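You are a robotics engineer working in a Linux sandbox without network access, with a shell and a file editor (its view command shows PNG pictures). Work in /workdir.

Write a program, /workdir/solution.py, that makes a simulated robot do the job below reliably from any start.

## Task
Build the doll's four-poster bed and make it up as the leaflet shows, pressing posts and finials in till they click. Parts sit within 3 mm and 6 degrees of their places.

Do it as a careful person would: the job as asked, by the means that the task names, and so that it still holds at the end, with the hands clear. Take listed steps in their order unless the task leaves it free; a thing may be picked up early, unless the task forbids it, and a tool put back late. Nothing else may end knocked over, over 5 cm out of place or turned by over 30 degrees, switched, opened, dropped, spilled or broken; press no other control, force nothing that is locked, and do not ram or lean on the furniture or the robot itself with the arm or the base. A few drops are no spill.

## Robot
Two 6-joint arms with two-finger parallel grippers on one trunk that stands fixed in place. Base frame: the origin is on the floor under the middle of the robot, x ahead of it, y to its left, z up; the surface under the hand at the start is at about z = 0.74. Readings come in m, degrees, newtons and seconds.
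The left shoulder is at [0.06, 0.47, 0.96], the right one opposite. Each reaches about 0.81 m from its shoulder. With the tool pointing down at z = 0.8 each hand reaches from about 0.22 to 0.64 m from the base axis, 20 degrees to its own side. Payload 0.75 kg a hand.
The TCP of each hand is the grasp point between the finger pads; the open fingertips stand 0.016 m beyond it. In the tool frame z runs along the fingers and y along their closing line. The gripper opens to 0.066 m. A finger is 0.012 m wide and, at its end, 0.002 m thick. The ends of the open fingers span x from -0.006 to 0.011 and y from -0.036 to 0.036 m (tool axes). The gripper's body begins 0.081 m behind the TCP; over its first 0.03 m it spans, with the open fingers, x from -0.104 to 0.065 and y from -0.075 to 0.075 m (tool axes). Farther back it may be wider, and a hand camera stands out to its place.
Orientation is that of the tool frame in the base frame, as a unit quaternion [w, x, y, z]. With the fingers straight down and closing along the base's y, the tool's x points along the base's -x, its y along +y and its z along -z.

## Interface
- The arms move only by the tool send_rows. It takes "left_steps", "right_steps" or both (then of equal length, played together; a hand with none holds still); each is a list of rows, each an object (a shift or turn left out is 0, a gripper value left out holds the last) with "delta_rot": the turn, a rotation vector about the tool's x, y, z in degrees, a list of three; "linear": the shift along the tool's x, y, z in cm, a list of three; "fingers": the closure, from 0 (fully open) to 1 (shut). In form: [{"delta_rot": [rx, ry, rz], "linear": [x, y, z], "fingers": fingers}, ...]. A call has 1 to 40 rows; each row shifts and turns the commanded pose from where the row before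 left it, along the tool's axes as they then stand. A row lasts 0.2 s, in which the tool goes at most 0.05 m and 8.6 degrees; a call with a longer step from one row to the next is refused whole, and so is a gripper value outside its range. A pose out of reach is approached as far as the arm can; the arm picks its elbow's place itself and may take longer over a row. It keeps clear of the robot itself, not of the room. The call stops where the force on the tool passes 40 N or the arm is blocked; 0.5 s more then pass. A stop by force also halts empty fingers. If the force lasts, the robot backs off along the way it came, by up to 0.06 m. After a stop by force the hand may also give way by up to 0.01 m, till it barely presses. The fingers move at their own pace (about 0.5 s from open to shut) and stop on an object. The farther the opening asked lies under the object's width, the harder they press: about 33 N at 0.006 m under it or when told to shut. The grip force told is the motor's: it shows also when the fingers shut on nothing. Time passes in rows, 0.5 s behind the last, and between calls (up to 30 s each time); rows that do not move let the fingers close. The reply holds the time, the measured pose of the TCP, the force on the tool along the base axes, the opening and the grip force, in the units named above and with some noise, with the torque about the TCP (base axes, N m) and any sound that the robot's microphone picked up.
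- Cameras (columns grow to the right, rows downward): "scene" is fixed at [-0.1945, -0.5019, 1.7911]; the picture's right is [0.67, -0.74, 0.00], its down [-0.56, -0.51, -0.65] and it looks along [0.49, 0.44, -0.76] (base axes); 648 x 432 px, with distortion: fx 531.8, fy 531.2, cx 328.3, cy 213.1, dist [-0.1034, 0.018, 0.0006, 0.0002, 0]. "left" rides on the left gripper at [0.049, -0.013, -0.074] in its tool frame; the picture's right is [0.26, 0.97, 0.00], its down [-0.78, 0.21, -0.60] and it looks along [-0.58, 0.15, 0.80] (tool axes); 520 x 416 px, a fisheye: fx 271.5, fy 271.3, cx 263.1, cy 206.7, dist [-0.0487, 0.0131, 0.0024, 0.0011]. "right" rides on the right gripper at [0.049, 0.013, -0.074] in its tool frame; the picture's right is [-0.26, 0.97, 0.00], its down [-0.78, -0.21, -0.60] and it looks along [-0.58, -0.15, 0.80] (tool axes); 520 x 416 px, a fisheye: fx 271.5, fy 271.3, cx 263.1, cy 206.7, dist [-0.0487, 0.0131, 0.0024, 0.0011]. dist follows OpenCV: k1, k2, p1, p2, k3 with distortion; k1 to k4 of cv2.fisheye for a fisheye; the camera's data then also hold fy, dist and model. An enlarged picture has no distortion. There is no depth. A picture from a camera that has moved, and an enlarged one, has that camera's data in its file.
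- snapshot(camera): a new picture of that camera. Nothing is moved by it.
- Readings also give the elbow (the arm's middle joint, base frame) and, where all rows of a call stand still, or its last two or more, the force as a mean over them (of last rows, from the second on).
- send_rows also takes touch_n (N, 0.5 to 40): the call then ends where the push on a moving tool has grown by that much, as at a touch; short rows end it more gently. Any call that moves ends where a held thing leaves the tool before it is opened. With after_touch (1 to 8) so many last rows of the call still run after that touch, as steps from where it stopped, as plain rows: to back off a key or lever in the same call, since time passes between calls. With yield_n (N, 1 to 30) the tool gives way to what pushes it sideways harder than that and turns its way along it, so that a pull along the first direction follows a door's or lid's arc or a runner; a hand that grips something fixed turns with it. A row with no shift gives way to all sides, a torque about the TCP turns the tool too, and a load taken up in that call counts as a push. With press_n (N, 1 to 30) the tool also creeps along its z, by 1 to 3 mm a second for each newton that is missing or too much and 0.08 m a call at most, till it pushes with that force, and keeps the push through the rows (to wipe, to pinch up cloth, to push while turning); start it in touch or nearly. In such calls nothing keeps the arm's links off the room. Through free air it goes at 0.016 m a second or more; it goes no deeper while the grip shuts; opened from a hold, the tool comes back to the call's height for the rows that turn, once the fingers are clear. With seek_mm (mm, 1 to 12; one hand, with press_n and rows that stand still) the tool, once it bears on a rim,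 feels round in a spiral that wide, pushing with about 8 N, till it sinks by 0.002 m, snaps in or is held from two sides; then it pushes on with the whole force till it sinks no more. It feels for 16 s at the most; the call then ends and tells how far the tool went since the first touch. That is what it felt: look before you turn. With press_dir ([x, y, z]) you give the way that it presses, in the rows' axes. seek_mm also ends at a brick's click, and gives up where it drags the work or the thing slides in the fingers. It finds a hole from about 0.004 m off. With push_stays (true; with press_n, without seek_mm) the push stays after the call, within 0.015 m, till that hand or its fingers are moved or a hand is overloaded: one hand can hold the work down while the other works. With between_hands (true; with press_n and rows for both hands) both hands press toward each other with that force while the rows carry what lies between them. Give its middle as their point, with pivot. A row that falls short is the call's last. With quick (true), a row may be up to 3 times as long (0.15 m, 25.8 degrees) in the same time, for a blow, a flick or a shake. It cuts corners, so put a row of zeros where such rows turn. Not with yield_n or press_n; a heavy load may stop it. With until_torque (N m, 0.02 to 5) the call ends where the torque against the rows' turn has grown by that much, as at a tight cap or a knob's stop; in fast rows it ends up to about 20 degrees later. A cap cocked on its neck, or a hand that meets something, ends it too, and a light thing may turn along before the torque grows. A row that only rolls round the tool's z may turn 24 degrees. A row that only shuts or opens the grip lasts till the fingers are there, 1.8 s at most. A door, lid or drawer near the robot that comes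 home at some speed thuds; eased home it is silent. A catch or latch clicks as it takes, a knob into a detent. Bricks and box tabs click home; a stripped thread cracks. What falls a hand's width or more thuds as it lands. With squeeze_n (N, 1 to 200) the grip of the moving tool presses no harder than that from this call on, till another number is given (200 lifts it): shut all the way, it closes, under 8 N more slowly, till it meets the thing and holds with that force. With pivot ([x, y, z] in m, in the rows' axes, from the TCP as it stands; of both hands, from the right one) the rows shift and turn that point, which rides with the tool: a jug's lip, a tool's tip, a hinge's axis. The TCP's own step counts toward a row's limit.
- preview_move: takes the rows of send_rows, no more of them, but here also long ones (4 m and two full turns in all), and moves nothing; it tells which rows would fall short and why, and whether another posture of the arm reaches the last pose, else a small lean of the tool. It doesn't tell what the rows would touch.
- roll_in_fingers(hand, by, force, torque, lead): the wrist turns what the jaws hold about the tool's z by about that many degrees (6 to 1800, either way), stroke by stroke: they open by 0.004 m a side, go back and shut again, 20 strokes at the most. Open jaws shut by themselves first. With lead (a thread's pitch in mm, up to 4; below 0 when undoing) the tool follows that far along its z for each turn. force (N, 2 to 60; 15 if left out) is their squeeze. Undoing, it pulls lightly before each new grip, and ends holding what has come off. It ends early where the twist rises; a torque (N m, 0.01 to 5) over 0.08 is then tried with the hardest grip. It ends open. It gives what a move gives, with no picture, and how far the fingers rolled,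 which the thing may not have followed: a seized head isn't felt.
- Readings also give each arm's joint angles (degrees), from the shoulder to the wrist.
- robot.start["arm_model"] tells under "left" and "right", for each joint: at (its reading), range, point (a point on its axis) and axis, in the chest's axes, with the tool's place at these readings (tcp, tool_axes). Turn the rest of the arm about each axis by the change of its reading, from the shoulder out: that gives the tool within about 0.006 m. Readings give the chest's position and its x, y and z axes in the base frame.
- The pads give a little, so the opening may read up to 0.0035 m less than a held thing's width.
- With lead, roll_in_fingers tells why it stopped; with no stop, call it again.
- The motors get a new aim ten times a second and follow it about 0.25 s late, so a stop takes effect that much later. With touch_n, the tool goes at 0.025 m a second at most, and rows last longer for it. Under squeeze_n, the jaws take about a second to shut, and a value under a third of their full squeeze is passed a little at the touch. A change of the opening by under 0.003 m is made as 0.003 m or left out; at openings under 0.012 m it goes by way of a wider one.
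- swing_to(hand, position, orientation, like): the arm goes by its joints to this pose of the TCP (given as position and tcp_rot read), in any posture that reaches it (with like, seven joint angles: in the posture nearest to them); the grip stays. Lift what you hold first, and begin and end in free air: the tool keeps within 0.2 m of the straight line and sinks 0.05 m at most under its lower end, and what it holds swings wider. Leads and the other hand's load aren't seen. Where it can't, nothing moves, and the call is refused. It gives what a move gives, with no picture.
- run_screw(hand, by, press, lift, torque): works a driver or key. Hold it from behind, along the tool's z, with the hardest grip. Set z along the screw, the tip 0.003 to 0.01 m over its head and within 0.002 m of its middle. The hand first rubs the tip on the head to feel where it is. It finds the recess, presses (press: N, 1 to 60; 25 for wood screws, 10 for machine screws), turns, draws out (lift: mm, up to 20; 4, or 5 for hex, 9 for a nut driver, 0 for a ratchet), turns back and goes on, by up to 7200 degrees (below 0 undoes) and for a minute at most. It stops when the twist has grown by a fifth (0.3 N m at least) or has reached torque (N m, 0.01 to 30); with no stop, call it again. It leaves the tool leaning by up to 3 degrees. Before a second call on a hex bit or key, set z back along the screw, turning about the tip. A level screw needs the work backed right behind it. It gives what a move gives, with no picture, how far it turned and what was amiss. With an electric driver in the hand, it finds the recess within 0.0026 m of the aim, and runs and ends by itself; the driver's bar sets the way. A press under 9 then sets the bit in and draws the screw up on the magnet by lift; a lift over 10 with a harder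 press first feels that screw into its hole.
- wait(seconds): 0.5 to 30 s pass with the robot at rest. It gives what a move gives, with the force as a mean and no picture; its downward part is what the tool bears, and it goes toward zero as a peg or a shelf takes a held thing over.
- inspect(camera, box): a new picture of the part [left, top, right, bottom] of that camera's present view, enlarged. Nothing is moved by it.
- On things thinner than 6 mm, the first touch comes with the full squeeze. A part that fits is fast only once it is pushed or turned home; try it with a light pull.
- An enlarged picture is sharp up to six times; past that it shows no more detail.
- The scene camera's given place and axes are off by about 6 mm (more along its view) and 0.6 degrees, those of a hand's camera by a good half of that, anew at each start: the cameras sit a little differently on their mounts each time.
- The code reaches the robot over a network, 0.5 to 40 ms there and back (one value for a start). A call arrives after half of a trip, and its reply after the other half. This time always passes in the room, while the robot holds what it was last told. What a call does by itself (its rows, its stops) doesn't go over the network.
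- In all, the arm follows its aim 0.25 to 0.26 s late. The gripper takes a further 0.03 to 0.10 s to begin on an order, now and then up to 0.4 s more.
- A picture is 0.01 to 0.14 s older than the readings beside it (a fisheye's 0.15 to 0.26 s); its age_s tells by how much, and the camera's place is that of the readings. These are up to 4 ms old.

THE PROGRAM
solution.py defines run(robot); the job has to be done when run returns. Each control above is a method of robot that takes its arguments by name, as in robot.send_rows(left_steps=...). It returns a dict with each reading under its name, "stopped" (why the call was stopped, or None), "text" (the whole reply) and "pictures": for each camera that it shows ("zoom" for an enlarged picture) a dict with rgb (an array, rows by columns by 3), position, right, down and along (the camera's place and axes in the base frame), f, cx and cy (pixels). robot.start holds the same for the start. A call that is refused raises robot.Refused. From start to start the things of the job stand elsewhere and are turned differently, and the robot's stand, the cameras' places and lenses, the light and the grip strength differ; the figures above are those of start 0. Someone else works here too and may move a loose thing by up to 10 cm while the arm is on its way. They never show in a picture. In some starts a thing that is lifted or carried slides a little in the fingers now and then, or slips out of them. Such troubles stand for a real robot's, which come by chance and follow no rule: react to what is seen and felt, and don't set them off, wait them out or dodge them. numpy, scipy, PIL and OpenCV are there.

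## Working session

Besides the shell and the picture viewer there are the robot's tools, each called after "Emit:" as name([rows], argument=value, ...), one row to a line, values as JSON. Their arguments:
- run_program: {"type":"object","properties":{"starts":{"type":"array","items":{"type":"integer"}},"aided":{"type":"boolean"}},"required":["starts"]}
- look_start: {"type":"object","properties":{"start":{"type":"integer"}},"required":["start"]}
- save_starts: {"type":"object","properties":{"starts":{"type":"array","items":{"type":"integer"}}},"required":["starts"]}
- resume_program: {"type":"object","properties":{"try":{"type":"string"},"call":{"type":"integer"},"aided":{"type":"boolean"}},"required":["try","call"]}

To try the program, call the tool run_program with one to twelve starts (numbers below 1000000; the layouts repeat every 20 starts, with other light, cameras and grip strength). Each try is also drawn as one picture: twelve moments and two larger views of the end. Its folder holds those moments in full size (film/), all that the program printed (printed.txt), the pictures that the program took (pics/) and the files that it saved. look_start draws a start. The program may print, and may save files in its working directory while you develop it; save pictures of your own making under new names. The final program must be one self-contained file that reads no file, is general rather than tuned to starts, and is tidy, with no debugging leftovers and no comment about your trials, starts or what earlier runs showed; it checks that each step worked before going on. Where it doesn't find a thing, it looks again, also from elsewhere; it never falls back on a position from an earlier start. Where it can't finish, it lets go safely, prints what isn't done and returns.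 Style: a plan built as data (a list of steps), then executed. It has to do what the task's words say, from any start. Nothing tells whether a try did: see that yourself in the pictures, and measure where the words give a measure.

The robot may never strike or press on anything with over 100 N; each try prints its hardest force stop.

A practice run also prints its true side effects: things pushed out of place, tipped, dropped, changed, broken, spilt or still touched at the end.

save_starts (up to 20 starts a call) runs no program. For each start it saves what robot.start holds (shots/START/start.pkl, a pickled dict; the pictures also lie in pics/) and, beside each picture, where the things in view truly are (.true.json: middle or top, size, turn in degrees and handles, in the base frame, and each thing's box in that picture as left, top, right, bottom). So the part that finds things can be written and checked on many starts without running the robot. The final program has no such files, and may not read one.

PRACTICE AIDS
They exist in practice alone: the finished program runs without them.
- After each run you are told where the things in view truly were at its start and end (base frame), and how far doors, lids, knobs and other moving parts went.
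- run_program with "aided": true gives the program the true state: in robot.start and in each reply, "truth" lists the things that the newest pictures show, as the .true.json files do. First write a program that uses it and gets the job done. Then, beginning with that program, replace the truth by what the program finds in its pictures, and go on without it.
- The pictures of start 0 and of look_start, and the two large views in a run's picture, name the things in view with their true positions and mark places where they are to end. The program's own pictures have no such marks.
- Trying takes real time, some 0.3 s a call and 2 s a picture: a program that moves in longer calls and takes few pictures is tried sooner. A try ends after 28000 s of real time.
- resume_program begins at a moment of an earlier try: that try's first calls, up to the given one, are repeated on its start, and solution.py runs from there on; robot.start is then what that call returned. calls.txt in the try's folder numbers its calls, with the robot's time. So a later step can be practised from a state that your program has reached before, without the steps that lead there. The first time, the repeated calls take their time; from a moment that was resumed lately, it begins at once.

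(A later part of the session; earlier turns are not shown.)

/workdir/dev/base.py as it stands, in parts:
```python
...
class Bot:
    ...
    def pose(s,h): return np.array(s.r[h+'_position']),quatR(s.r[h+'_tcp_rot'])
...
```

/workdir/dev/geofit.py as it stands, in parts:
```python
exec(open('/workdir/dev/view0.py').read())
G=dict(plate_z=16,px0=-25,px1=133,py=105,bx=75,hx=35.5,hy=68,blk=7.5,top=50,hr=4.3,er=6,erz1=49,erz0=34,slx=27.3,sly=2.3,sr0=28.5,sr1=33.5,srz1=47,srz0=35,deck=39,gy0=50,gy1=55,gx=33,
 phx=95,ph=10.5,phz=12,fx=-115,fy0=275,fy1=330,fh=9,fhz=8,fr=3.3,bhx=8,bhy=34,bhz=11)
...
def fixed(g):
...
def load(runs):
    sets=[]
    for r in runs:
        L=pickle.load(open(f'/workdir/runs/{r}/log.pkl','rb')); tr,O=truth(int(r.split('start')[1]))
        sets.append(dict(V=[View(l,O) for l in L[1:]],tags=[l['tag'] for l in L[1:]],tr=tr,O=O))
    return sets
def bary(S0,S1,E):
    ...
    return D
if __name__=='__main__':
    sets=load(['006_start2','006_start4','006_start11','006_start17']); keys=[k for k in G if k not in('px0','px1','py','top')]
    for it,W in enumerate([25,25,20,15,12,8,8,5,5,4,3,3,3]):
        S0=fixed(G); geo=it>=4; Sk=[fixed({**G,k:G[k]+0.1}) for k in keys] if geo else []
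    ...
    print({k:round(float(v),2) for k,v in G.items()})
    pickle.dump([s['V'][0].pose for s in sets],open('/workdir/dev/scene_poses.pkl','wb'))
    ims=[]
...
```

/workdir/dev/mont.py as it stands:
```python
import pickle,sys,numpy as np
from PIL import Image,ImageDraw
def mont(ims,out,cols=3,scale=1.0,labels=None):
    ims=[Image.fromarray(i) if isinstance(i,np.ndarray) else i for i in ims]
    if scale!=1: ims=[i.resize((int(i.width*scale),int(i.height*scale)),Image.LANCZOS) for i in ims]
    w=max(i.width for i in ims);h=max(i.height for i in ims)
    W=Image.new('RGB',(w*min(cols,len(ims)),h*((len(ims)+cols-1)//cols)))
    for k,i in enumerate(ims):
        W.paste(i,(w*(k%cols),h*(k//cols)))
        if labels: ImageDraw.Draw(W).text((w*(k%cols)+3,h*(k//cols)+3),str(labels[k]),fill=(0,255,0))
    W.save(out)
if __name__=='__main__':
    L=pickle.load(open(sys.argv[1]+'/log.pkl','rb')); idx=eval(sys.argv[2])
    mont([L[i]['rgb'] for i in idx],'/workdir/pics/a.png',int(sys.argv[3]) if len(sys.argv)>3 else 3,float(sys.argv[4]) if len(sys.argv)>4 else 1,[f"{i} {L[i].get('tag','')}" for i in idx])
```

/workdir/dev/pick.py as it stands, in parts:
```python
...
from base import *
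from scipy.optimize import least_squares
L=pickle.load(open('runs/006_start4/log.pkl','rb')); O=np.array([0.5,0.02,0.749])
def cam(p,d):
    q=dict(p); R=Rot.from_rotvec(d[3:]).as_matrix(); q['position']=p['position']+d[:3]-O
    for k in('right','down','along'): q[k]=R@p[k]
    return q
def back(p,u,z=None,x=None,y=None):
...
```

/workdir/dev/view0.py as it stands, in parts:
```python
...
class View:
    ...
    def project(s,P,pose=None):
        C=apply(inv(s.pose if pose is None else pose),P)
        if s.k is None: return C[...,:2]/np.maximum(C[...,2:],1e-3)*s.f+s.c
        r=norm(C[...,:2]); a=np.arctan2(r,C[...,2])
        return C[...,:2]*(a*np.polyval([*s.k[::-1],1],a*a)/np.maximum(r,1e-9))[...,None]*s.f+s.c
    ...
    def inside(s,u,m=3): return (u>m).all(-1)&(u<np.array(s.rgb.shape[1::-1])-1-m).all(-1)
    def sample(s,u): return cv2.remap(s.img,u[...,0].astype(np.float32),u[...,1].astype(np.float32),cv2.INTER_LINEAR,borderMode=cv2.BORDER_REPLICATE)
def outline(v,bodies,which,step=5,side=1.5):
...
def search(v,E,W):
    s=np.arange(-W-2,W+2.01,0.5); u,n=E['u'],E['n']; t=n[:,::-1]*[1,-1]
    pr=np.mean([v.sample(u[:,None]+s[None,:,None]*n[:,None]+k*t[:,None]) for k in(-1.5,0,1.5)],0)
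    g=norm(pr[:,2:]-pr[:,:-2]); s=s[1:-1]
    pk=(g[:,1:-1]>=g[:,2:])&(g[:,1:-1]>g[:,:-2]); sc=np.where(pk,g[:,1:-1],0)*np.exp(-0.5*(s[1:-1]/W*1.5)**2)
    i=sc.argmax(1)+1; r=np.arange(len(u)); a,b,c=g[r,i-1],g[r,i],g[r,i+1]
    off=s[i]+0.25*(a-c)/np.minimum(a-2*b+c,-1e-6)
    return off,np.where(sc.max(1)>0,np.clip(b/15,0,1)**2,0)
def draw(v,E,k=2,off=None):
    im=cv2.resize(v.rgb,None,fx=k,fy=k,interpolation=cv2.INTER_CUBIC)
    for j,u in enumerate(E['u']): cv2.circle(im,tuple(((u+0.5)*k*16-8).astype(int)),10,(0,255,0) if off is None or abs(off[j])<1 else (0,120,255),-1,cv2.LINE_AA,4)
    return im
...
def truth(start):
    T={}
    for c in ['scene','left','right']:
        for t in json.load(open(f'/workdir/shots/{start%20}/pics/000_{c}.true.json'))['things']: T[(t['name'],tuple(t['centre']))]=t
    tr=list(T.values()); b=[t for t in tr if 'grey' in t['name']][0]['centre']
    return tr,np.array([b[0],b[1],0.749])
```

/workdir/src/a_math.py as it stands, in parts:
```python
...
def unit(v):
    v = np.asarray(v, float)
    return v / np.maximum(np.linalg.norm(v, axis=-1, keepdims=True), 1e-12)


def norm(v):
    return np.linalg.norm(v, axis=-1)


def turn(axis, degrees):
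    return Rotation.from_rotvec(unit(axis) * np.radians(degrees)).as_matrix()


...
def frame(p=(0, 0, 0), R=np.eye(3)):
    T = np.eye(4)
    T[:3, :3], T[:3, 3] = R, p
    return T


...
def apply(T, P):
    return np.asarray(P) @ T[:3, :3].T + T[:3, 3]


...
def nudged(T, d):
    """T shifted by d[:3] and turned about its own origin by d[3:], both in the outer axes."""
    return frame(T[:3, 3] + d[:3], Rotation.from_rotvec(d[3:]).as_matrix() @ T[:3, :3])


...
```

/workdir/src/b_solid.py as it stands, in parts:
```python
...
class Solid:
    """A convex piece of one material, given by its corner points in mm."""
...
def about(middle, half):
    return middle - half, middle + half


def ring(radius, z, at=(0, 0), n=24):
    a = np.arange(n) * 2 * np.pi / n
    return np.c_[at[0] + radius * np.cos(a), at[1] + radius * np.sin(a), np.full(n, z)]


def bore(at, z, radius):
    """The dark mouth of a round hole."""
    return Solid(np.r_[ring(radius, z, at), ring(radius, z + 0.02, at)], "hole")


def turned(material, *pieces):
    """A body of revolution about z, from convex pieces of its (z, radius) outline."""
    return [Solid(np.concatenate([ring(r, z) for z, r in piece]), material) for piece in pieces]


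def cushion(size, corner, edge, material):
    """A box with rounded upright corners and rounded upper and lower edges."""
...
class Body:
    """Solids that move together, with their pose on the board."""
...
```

View /workdir/pics/a.png

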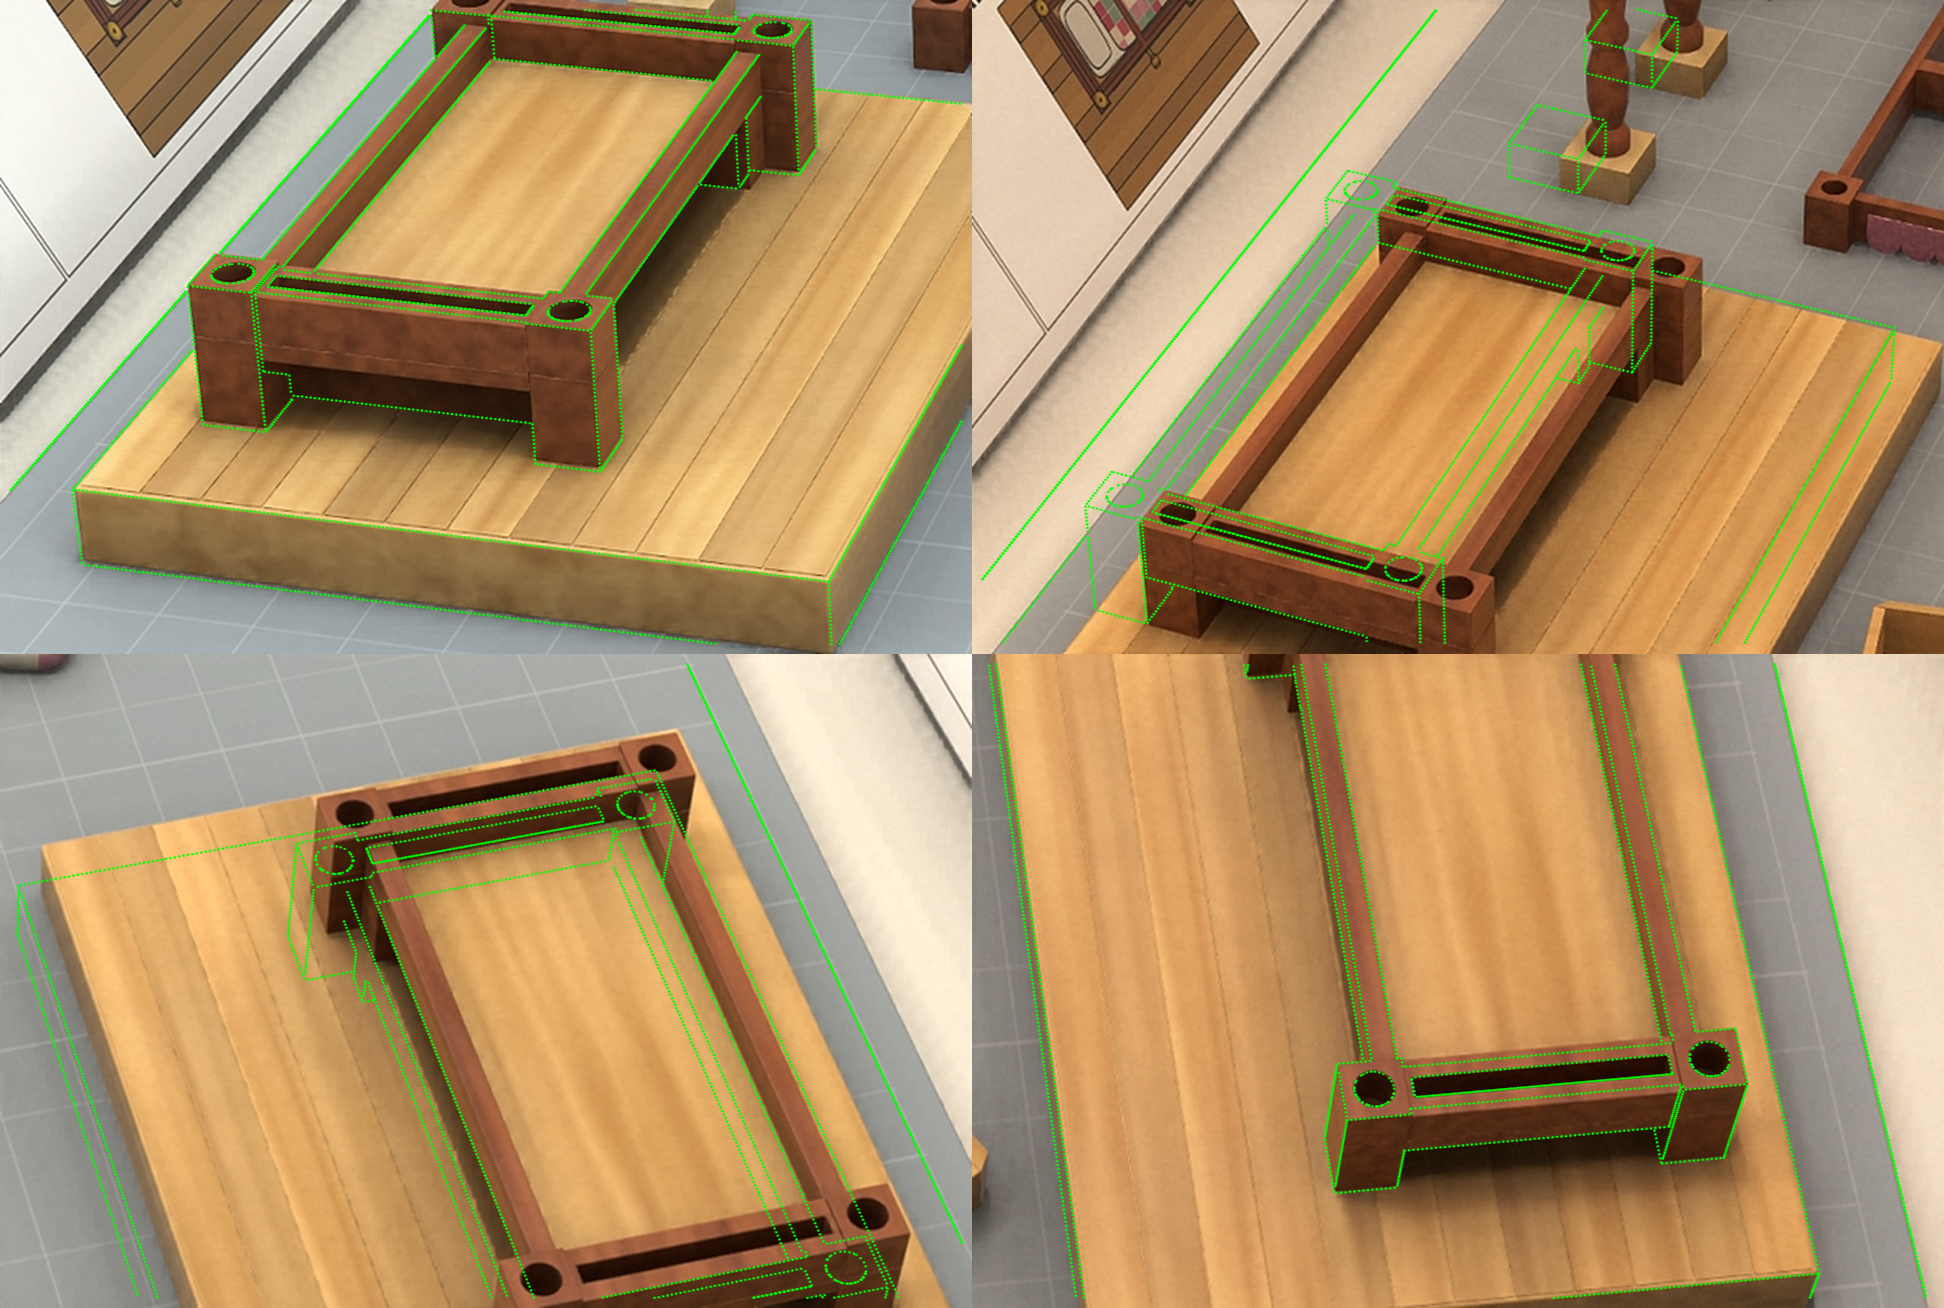

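```bash
cd /workdir; python3 - <<'E'
s=open('/workdir/dev/geofit.py').read()
s=s.replace("    for it,W in enumerate([25,25,20,15,12,8,8,5,5,4,3,3,3]):","""    from scipy.optimize import least_squares
    for j,us in[(1,[(225,214),(409,263),(381,9),(550,49)]),(3,[(438,69),(236,106),(578,373),(359,416)])]:
        v=sets[j]['V'][1]; P=np.array([[111,68,50],[39,68,50],[111,-68,50],[39,-68,50]])*MM
        d=least_squares(lambda d:np.r_[(v.project(P,nudged(v.pose,d))-us).ravel(),d[:3]/0.006,d[3:]/0.01],np.zeros(6)).x
        for v in sets[j]['V']: v.pose=nudged(v.pose,d)
    for it,W in enumerate([25,25,20,15,12,8,8,5,5,4,3,3,3]):""").replace("plate_z=16","plate_z=17.5").replace("gy0=50,gy1=55,gx=33","gy0=50,gy1=59,gx=32").replace("srz0=35","srz0=37").replace("erz0=34","erz0=31").replace("bhz=11","bhz=13")
open('/workdir/dev/geofit.py','w').write(s)
E
python3 dev/geofit.py | tail -2
cat > dev/partfit.py <<'E'
exec(open('/workdir/dev/geofit.py').read().split("if __name__")[0])
sets=load(['006_start2','006_start4','006_start11','006_start17'])
for s,T in zip(sets,pickle.load(open('/workdir/dev/scene_poses.pkl','rb'))):
    for v in s['V']: v.pose=T
def rect(v,o,a,b,ra,rb,k=12):
    A,B=np.meshgrid(np.arange(ra[0],ra[1],1/k),np.arange(rb[1],rb[0],-1/k))
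    im=np.clip(v.sample(v.project(np.array(o)+(A[...,None]*a+B[...,None]*b)*MM)),0,255).astype(np.uint8)
    im=(255*(im/255.)**0.7).astype(np.uint8)
    for t in range(int(np.ceil(rb[0]/5))*5,int(rb[1]),5):
        y=int((rb[1]-t)*k); cv2.line(im,(0,y),(14,y),(0,0,255),1); cv2.putText(im,str(t),(15,y+4),0,0.35,(0,0,255))
    for t in range(int(np.ceil(ra[0]/5))*5,int(ra[1]),5):
        x=int((t-ra[0])*k); cv2.line(im,(x,0),(x,8),(0,0,255),1); cv2.putText(im,str(t),(x-6,20),0,0.35,(0,0,255))
    return im
if __name__=='__main__':
    v=sets[0]['V'][12]; o=np.array([95,-165,0])*MM; d=o-v.pose[:3,3]; a=unit(np.cross(d,Z))
    rows=[]
    for z in np.arange(12,120,2.):
        u=v.project(o+Z*z*MM+np.arange(-9,9,0.05)[:,None]*a*MM)[None]; c=v.sample(u)[0]; m=np.log(c[:,0]/c[:,1]); i=np.flatnonzero(m>0.3)
        if len(i): rows.append((int(z),round(len(i)*0.025,1)))
    print(rows)
    mont([rect(v,o,a,Z,(-14,14),(0,125),8),rect(sets[0]['V'][13],o+[0,-.058,0],a,Z,(-14,14),(0,125),8),rect(sets[1]['V'][12],o,a,Z,(-14,14),(0,125),8)],'/workdir/pics/a.png',3)
E
python3 dev/partfit.py
```

```text
3 0.22 55292
{'plate_z': 17.58, 'px0': -25.0, 'px1': 133.0, 'py': 105.0, 'bx': 75.02, 'hx': 36.03, 'hy': 68.01, 'blk': 6.89, 'top': 50.0, 'hr': 4.26, 'er': 6.94, 'erz1': 49.22, 'erz0': 34.37, 'slx': 27.65, 'sly': 2.4, 'sr0': 29.53, 'sr1': 34.98, 'srz1': 47.19, 'srz0': 36.89, 'deck': 39.05, 'gy0': 51.51, 'gy1': 58.13, 'gx': 31.96, 'phx': 95.11, 'ph': 10.51, 'phz': 11.58, 'fx': -115.05, 'fy0': 275.05, 'fy1': 330.08, 'fh': 9.6, 'fhz': 8.07, 'fr': 3.69, 'bhx': 8.23, 'bhy': 33.84, 'bhz': 12.94}
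[(12, 6.2), (14, 6.2), (16, 6.2), (18, 5.4), (20, 4.1), (22, 4.4), (24, 4.8), (26, 5.2), (28, 5.6), (30, 5.7), (32, 5.8), (34, 5.7), (36, 5.8), (38, 5.7), (40, 5.3), (42, 4.8), (44, 4.3), (46, 4.0), (48, 5.2), (50, 5.6), (52, 5.5), (54, 4.6), (56, 4.4), (58, 4.6), (60, 4.8), (62, 5.0), (64, 5.2), (66, 5.2), (68, 5.1), (70, 5.1), (72, 5.1), (74, 5.1), (76, 5.1), (78, 5.1), (80, 5.1), (82, 5.0), (84, 5.0), (86, 4.8), (88, 4.7), (90, 4.5), (92, 4.4), (94, 4.3), (96, 4.2), (98, 4.0), (100, 3.9), (102, 4.0), (104, 5.3), (106, 5.7), (108, 5.8), (110, 5.7), (112, 2.8), (114, 2.8), (116, 2.6), (118, 0.9)]
```

View /workdir/pics/a.png

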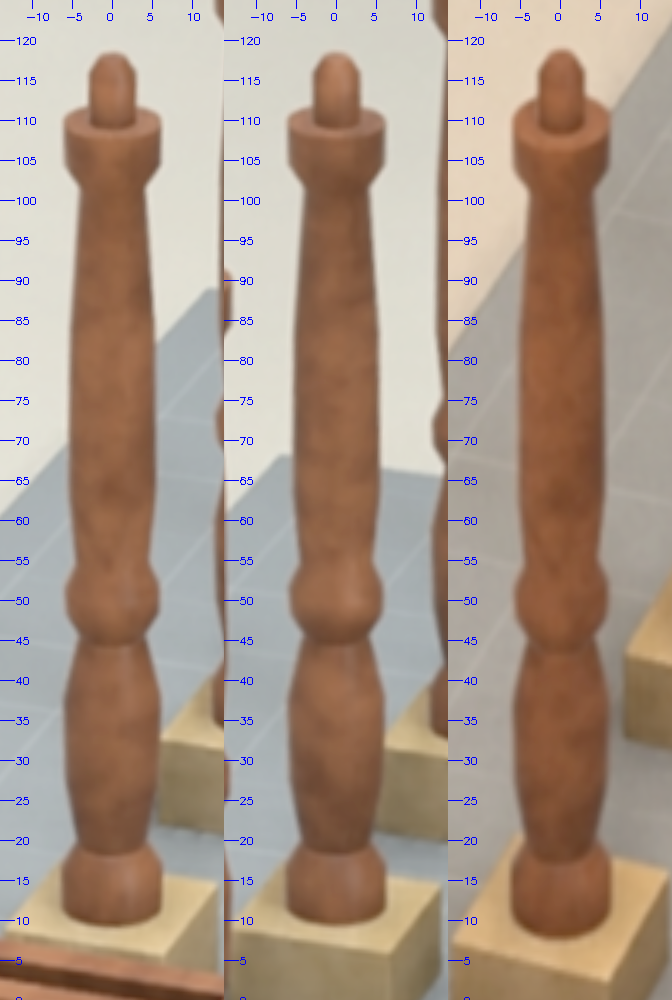

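```bash
cd /workdir; cat > dev/partfit2.py <<'E'
exec(open('/workdir/dev/partfit.py').read().split("if __name__")[0])
def trundle(g):
    w,t,h,x0,x1,c=g['w'],g['t'],g['h'],g['x1'],41,g['c']
    S=[box((g['x0'],x0),about(0,g['fw']),(g['fz0'],g['fh']),'mahogany'),box((x0,x0+t),about(0,w-t),(0,h),'pine'),box((x0+t,x1-t),about(0,w-t),(0,g['fl']),'pine'),box((x1-t,x1),about(0,w-c),(0,h),'pine')]
    for a in PM: S.append(Solid([[x,a*y,z] for x,y in[(x0,w),(x0,w-t),(x1-c,w),(x1-t,w-t),(x1,w-c)] for z in(0,h)],'pine'))
    for (a,b,r) in[(g['k0'],g['k1'],g['kr']),(g['k1'],g['x0'],g['kr2'])]: S.append(Solid(np.r_[ring(r,a),ring(r,b)][:,[2,0,1]]+[0,0,g['kz']],'brass'))
    return S
def canopy(g):
    S=[box(about(0,36),about(0,g['ct']),(g['cz0'],g['cz1']),'mahogany')]
    for a in PM:
        S+=[box(about(a*36,g['t']),about(0,68-g['b']),(g['z0'],g['z1']),'mahogany'),box(about(0,36-g['b']),about(a*68,g['t']),(g['z0'],g['z1']),'mahogany')]
        for b in PM: S+=[box(about(a*36,g['b']),about(b*68,g['b']),(0,g['h']),'mahogany'),bore((a*36,b*68),g['h'],g['r'])]
    return S
def panel(g):
    x=np.linspace(-1,1,9)
    return [Solid([[y,g['w']*a,z] for y in(-g['t'],g['t']) for a,z in [(-1,0),(1,0)]+[(a,g['h']-g['arch']*a*a) for a in x]],'mahogany')]
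def soft(g): return [cushion((g['w'],g['l'],g['h']),g['c'],g['e'],'cloth')]
def finial(g):
    S=turned('brass',[(0,g['r0']),(g['z0'],g['r1']),(g['z1'],g['r1'])],[(g['z1'],g['r2']),(g['z2'],g['r2'])],[(g['z2'],g['r3']),(g['z3'],g['r4']),(g['z4'],g['r5']),(g['z5'],g['r6']),(g['z6'],g['r7'])])
    return S
parts={'linen trundle':(trundle,dict(w=50,t=3,h=16,x0=-30,x1=-27,c=4,fw=52,fz0=0,fh=18,fl=2,k0=-41,k1=-35,kr=4.3,kr2=2.5,kz=9),90),
 'canopy frame':(canopy,dict(ct=2.5,cz0=2,cz1=15,t=2,b=6.5,z0=2,z1=15,h=17,r=3.2),90),
 'headboard':(panel,dict(w=27,t=2,h=56,arch=7),90),'footboard':(panel,dict(w=27,t=2,h=34,arch=6),90),
 'striped mattress':(soft,dict(w=56,l=119,h=18,c=9,e=4),90),'patchwork quilt':(soft,dict(w=56,l=82,h=9,c=9,e=3.5),90),'bed pillow':(soft,dict(w=44,l=26,h=12,c=8,e=5),90)}
from scipy.optimize import least_squares
ims=[]
def lin(S0,S1,E):
    D=np.zeros_like(E['P'])
    for si in np.unique(E['S']):
        a,b=S0[si].points,S1[si].points; m=E['S']==si
        w=1/(norm(E['P'][m][:,None]-a[None])+1e-5)**4
        D[m]=bary([S0[si]],[S1[si]],dict(P=E['P'][m],S=np.zeros(m.sum(),int))) if len(a)<30 else (w@(b-a))/w.sum(1)[:,None]
    return D
F=Body(fixed({**G,**dict(bhz=13,phz=11.6)}))
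for name,(fn,g,y0) in parts.items():
    items=[]
    for s in sets:
        t=[t for t in s['tr'] if t['name']==name][0]
        if t['tilt']: continue
        items.append([frame((np.array(t['centre'])-s['O'])*[1,1,0],turn(Z,t['yaw']+y0)),[v for v,tag in zip(s['V'],s['tags']) if tag==name][0]])
    keys=list(g)
    for it,W in enumerate([7,6,5,5,4,4,3,3,3,3]):
        S0=fn(g); Sk=[fn({**g,k:g[k]+0.1}) for k in keys]; n=3*len(items)+len(keys); H=np.zeros((n,n)); b=np.zeros(n); st=[]
        for j,(T,v) in enumerate(items):
            E=outline(v,[Body(S0,T),F],[0],step=3); off,w=search(v,E,W); J=np.zeros((len(off),n)); Pl=apply(inv(T),E['P'])
            for c,k in enumerate((0,1,5)): J[:,3*j+c]=((v.project(apply(nudged(T,np.eye(6)[k]*1e-5),Pl))-E['u'])*E['n']).sum(1)*100
            for k,S1 in enumerate(Sk): J[:,3*len(items)+k]=((v.project(apply(T,Pl+lin(S0,S1,dict(P=Pl,S=E['S']))))-E['u'])*E['n']).sum(1)*10
            w=w/(1+(off/(W/2.5))**2)**2; H+=J.T@(J*w[:,None]); b+=J.T@(w*off); st.append(off[w>.1])
        d=np.linalg.solve(H+np.diag(np.r_[np.tile([30,30,.1],len(items)),np.full(len(keys),5)]),b)
        for j,i in enumerate(items): i[0]=nudged(i[0],np.r_[d[3*j:3*j+2],0,0,0,d[3*j+2]]*1e-3)
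        for k,key in enumerate(keys): g[key]+=d[3*len(items)+k]
        if 'e' in g: g['e']=min(g['e'],g['h']/2-0.2,g['c']-.2)
    print(name,np.median(np.abs(np.concatenate(st))).round(2),{k:round(float(v),2) for k,v in g.items()})
    for T,v in items[:1]+(items[-1:] if fn in(trundle,canopy) else []):
        E=outline(v,[Body(fn(g),T),F],[0],step=3); c=np.clip(E['u'].mean(0),[190,130],[648-190,436-130]).astype(int)
        ims.append(draw(v,E,1.5)[int(1.5*(c[1]-130)):int(1.5*(c[1]+130)),int(1.5*(c[0]-190)):int(1.5*(c[0]+190))])
mont(ims,'/workdir/pics/a.png',3)
# finials seen from the side
ims=[]
for s in sets:
    for t in s['tr']:
        if 'finial' not in t['name']: continue
        o=np.array(t['centre'])-s['O']; v=min(s['V'],key=lambda v:norm(v.project(o)-[324,218]))
        d=unit(o-v.pose[:3,3]); ax=turn(Z,t['yaw']+90)@X
        ims.append((abs(d@ax),rect(v,o,ax,unit(np.cross(d,ax)),(-16,16),(-8,9),18)))
mont([i for _,i in sorted(ims,key=lambda a:a[0])[:4]],'/workdir/pics/b.png',2)
E
python3 dev/partfit2.py
```

```text
Traceback (most recent call last):
  File "/workdir/dev/partfit2.py", line 1, in <module>
    exec(open('/workdir/dev/partfit.py').read().split("if __name__")[0])
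    ~~~~^^^^^^^^^^^^^^^^^^^^^^^^^^^^^^^^^^^^^^^^^^^^^^^^^^^^^^^^^^^^^^^^
  File "<string>", line 1
    exec(open('/workdir/dev/geofit.py').read().split("
                                                     ^
SyntaxError: unterminated string literal (detected at line 1)
```

```bash
cd /workdir; sed -i '1s/.*/__name__="x"; exec(open("\/workdir\/dev\/partfit.py").read())/' dev/partfit2.py; python3 dev/partfit2.py
```

```text
linen trundle 0.19 {'w': 49.16, 't': 2.88, 'h': 16.22, 'x0': -26.8, 'x1': -26.43, 'c': 2.85, 'fw': 51.93, 'fz0': 0.85, 'fh': 17.52, 'fl': 1.68, 'k0': -38.6, 'k1': -33.69, 'kr': 4.6, 'kr2': 0.58, 'kz': 9.31}
canopy frame 0.18 {'ct': 2.89, 'cz0': 0.48, 'cz1': 16.91, 't': 1.9, 'b': 6.41, 'z0': 0.07, 'z1': 15.95, 'h': 16.93, 'r': 3.62}
headboard 0.2 {'w': 26.7, 't': 2.03, 'h': 56.23, 'arch': 6.64}
footboard 0.53 {'w': 26.1, 't': 2.29, 'h': 34.03, 'arch': 5.86}
striped mattress 0.26 {'w': 54.94, 'l': 116.68, 'h': 16.66, 'c': 8.09, 'e': 0.02}
patchwork quilt 0.34 {'w': 55.66, 'l': 81.55, 'h': 9.97, 'c': 8.65, 'e': 3.32}
bed pillow 0.3 {'w': 41.49, 'l': 24.78, 'h': 11.1, 'c': 7.17, 'e': 0.05}
```

View /workdir/pics/a.png

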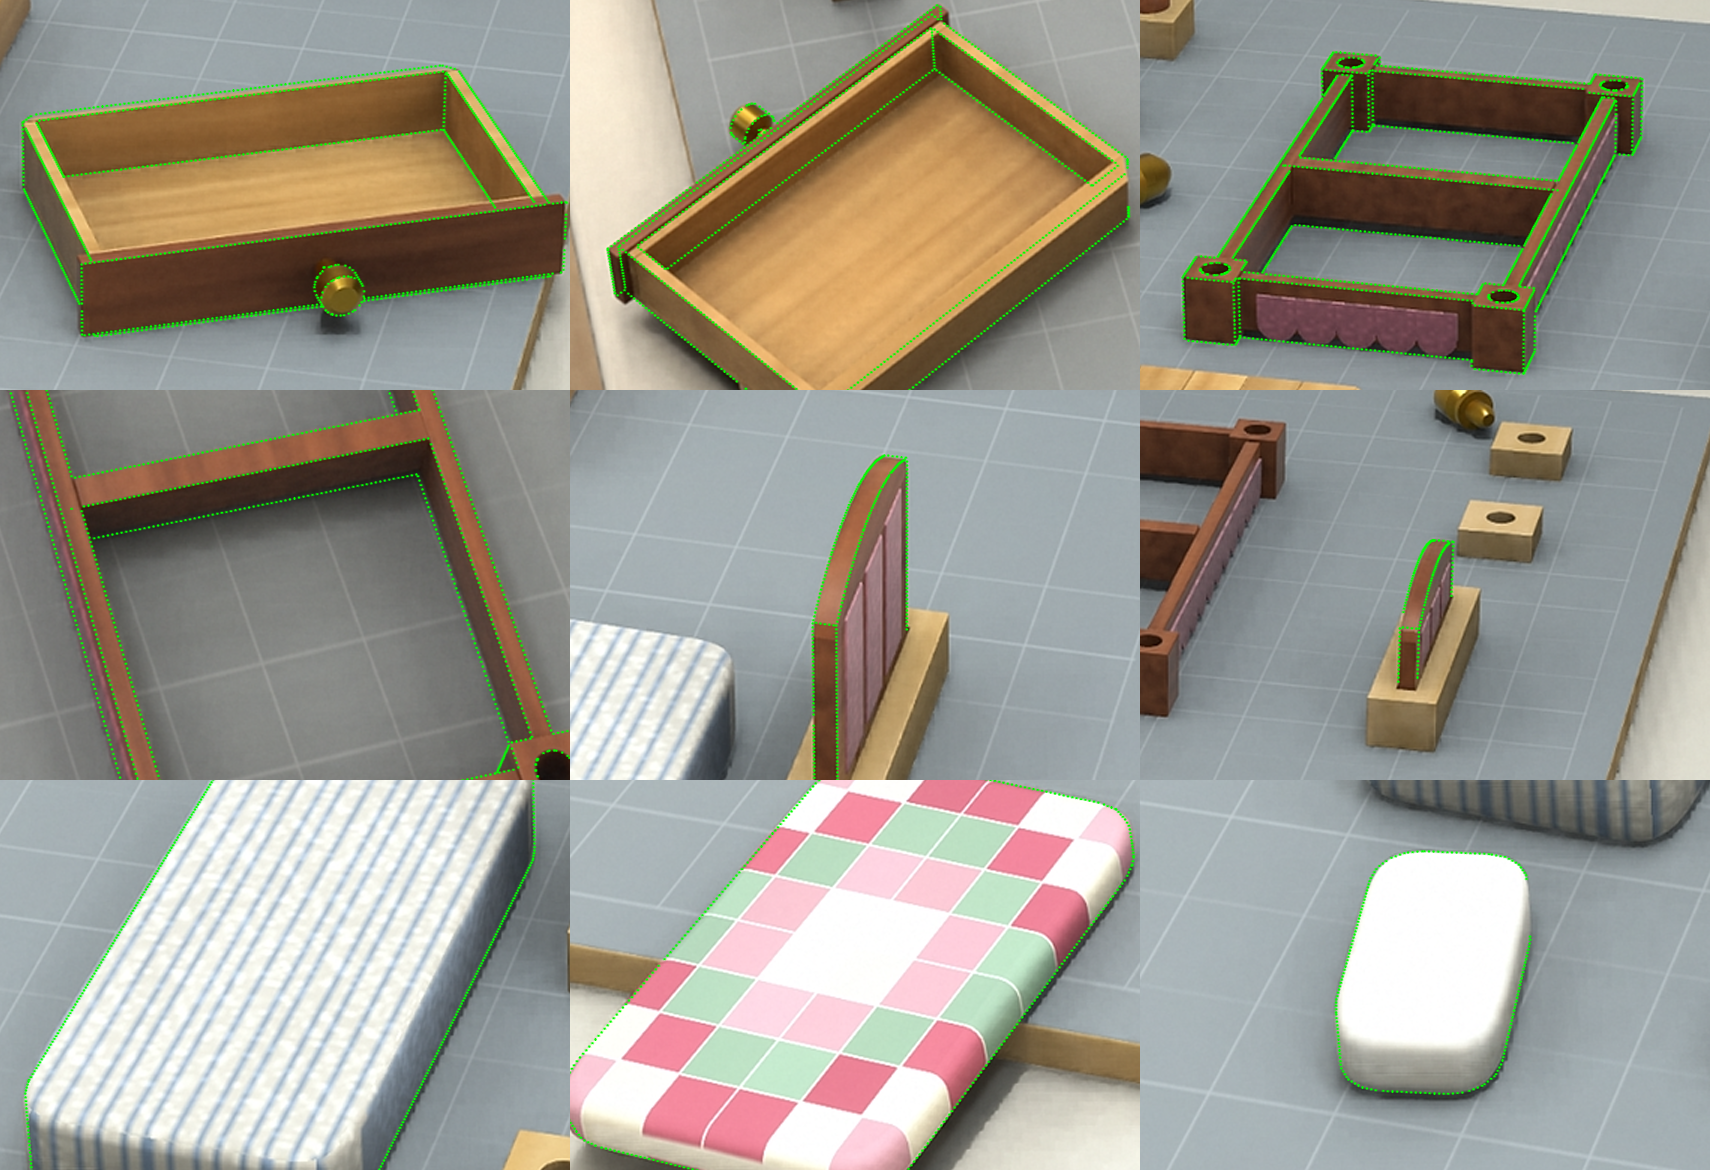

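View /workdir/pics/b.png

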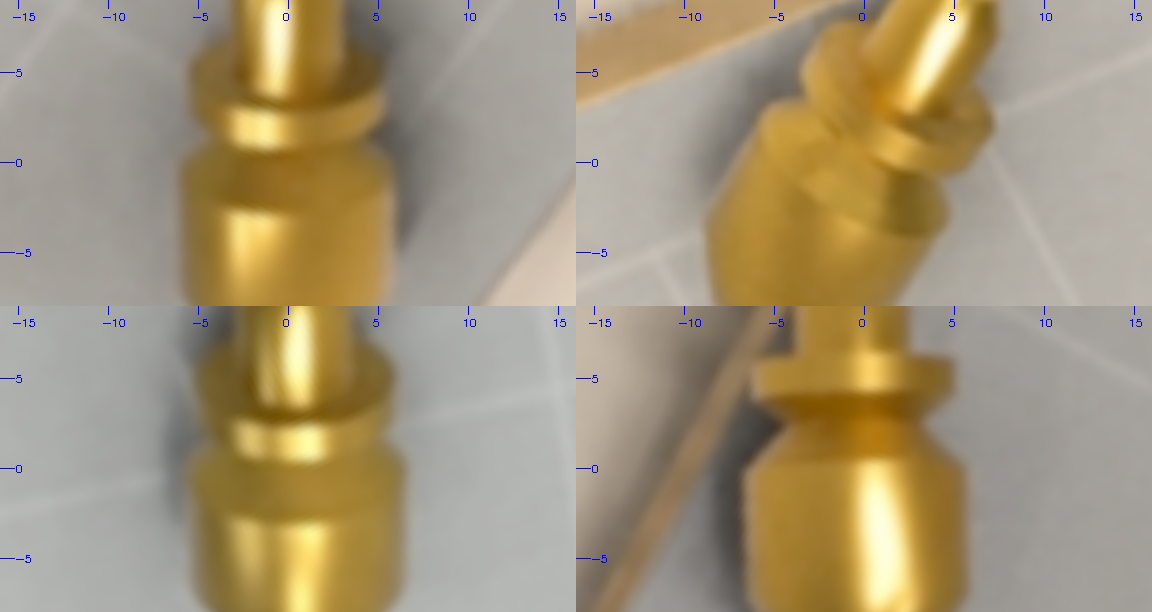

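```bash
cd /workdir; cat > dev/fin.py <<'E'
__name__="x"; exec(open("/workdir/dev/partfit.py").read())
ims=[]
for s in sets:
    for t in s['tr']:
        if 'finial' not in t['name']: continue
        o=np.array(t['centre'])-s['O']; v=min(s['V'],key=lambda v:norm(v.project(o)-[324,218]))
        d=unit(o-v.pose[:3,3]); ax=turn(Z,t['yaw'])@X
        ims.append((abs(d@ax),rect(v,o,ax,unit(np.cross(d,ax)),(-16,16),(-8,9),16)))
mont([i for _,i in sorted(ims,key=lambda a:a[0])[:4]],'/workdir/pics/b.png',2)
s=sets[3]; t=[t for t in s['tr'] if 'trundle' in t['name']][0]; o=np.array(t['centre'])-s['O']; o[2]=0.0175; R=turn(Z,t['yaw']+90)
im=rect(s['V'][5],o,R@X,R@Y,(-45,45),(-12,12),11); mont([cv2.imread('/workdir/pics/b.png')[...,::-1].copy(),im],'/workdir/pics/b.png',1)
E
python3 dev/fin.py
```

```text
(no output)
```

View /workdir/pics/b.png

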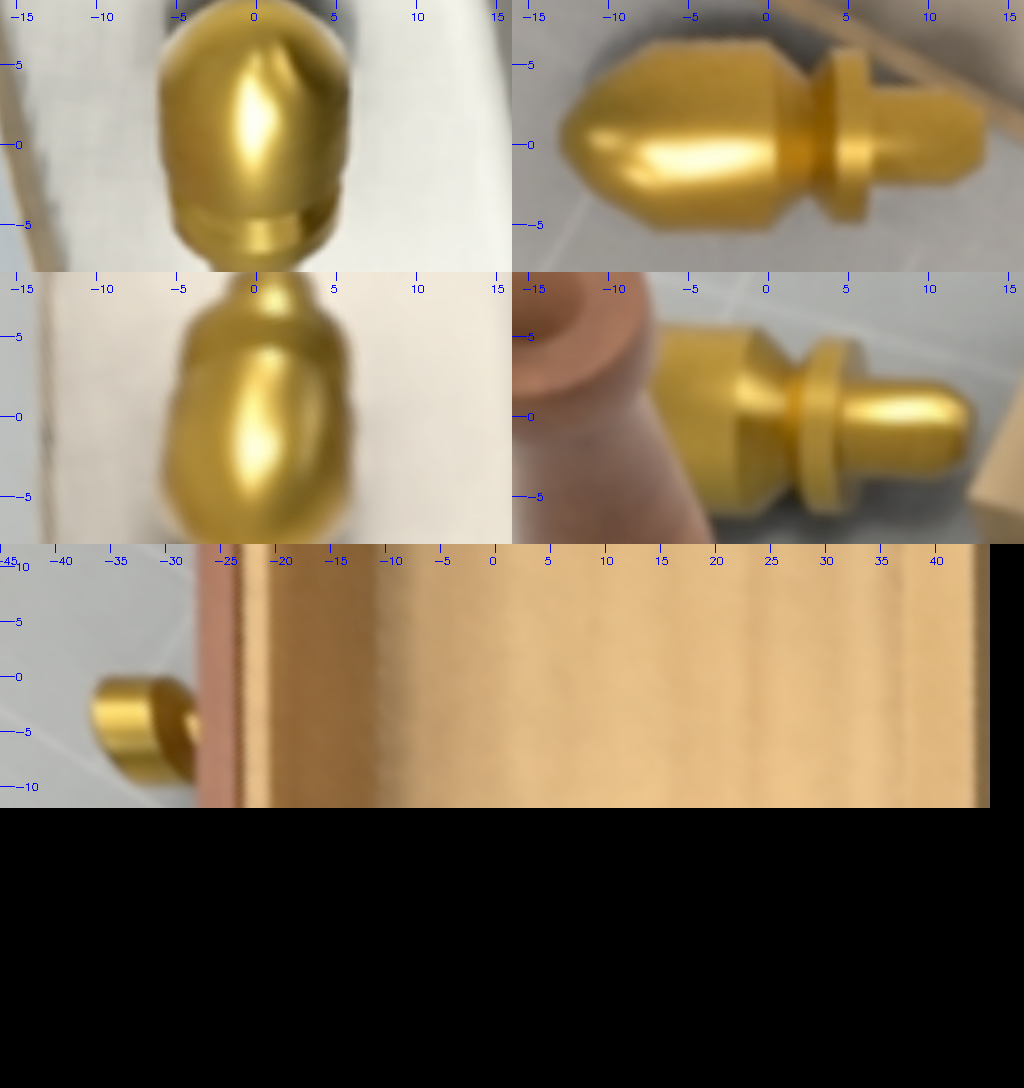

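```bash
cd /workdir
cat > dev/col.py <<'E'
exec(open('/workdir/dev/view0.py').read())
ims=[]
for s in range(0,20,2):
    d=pickle.load(open(f'/workdir/shots/{s}/start.pkl','rb')); tr,O=truth(s)
    for c in('left','right'):
        v=View(d['pictures'][c],O); g=np.stack(np.meshgrid(np.linspace(-.15,.15,150),np.linspace(-.37,.37,370),[0]),-1)[:,:,0]
        u=v.project(g); ok=v.inside(u)&(norm(u-v.c)<270); px=v.sample(u)[ok]; l=np.log(px+6); px=px[px.max(1)>30]; l=np.log(px+6)
        f=np.c_[l[:,0]-l[:,1],l[:,1]-l[:,2],l.mean(1)]
        H,xe,ye=np.histogram2d(f[:,0],f[:,1],bins=60,range=[[-.3,.3],[-.3,.3]]); i,j=np.unravel_index(ndimage.gaussian_filter(H,1.5).argmax(),H.shape); m=np.array([xe[i],ye[j]])
        sel=norm(f[:,:2]-m)<0.04; m=np.median(f[sel],0); print(s,c,np.median(px[sel],0).round(),end=' | ')
        H=np.histogram2d(f[:,1]-m[1],f[:,0]-m[0],bins=(200,120),range=[[-.4,1.6],[-.2,1.0]])[0]
        im=cv2.applyColorMap(np.clip(np.log1p(H)*70,0,255).astype(np.uint8),cv2.COLORMAP_HOT)[...,::-1].copy()
        for t in np.arange(0,1.6,.2): im[int((t+.4)*100),::4]=(0,90,255); im[::4,min(119,int((t+.2)*100))]=(0,90,255)
        ims.append(im)
mont(ims,'/workdir/pics/a.png',10,1.3)
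E
python3 dev/col.py
```

```text
0 left [147. 144. 135.] | 0 right [121. 123. 118.] | 2 left [133. 140. 142.] | 2 right [140. 136. 132.] | 4 left [166. 158. 145.] | 4 right [123. 115. 106.] | 6 left [177. 178. 171.] | 6 right [139. 137. 130.] | 8 left [161. 160. 153.] | 8 right [168. 166. 158.] | 10 left [135. 127. 120.] | 10 right [110. 112. 107.] | 12 left [128. 135. 143.] | 12 right [128. 131. 139.] | 14 left [143. 152. 163.] | 14 right [128. 135. 142.] | 16 left [118. 118. 120.] | 16 right [113. 112. 113.] | 18 left [159. 168. 168.] | 18 right [139. 148. 150.] | 
```

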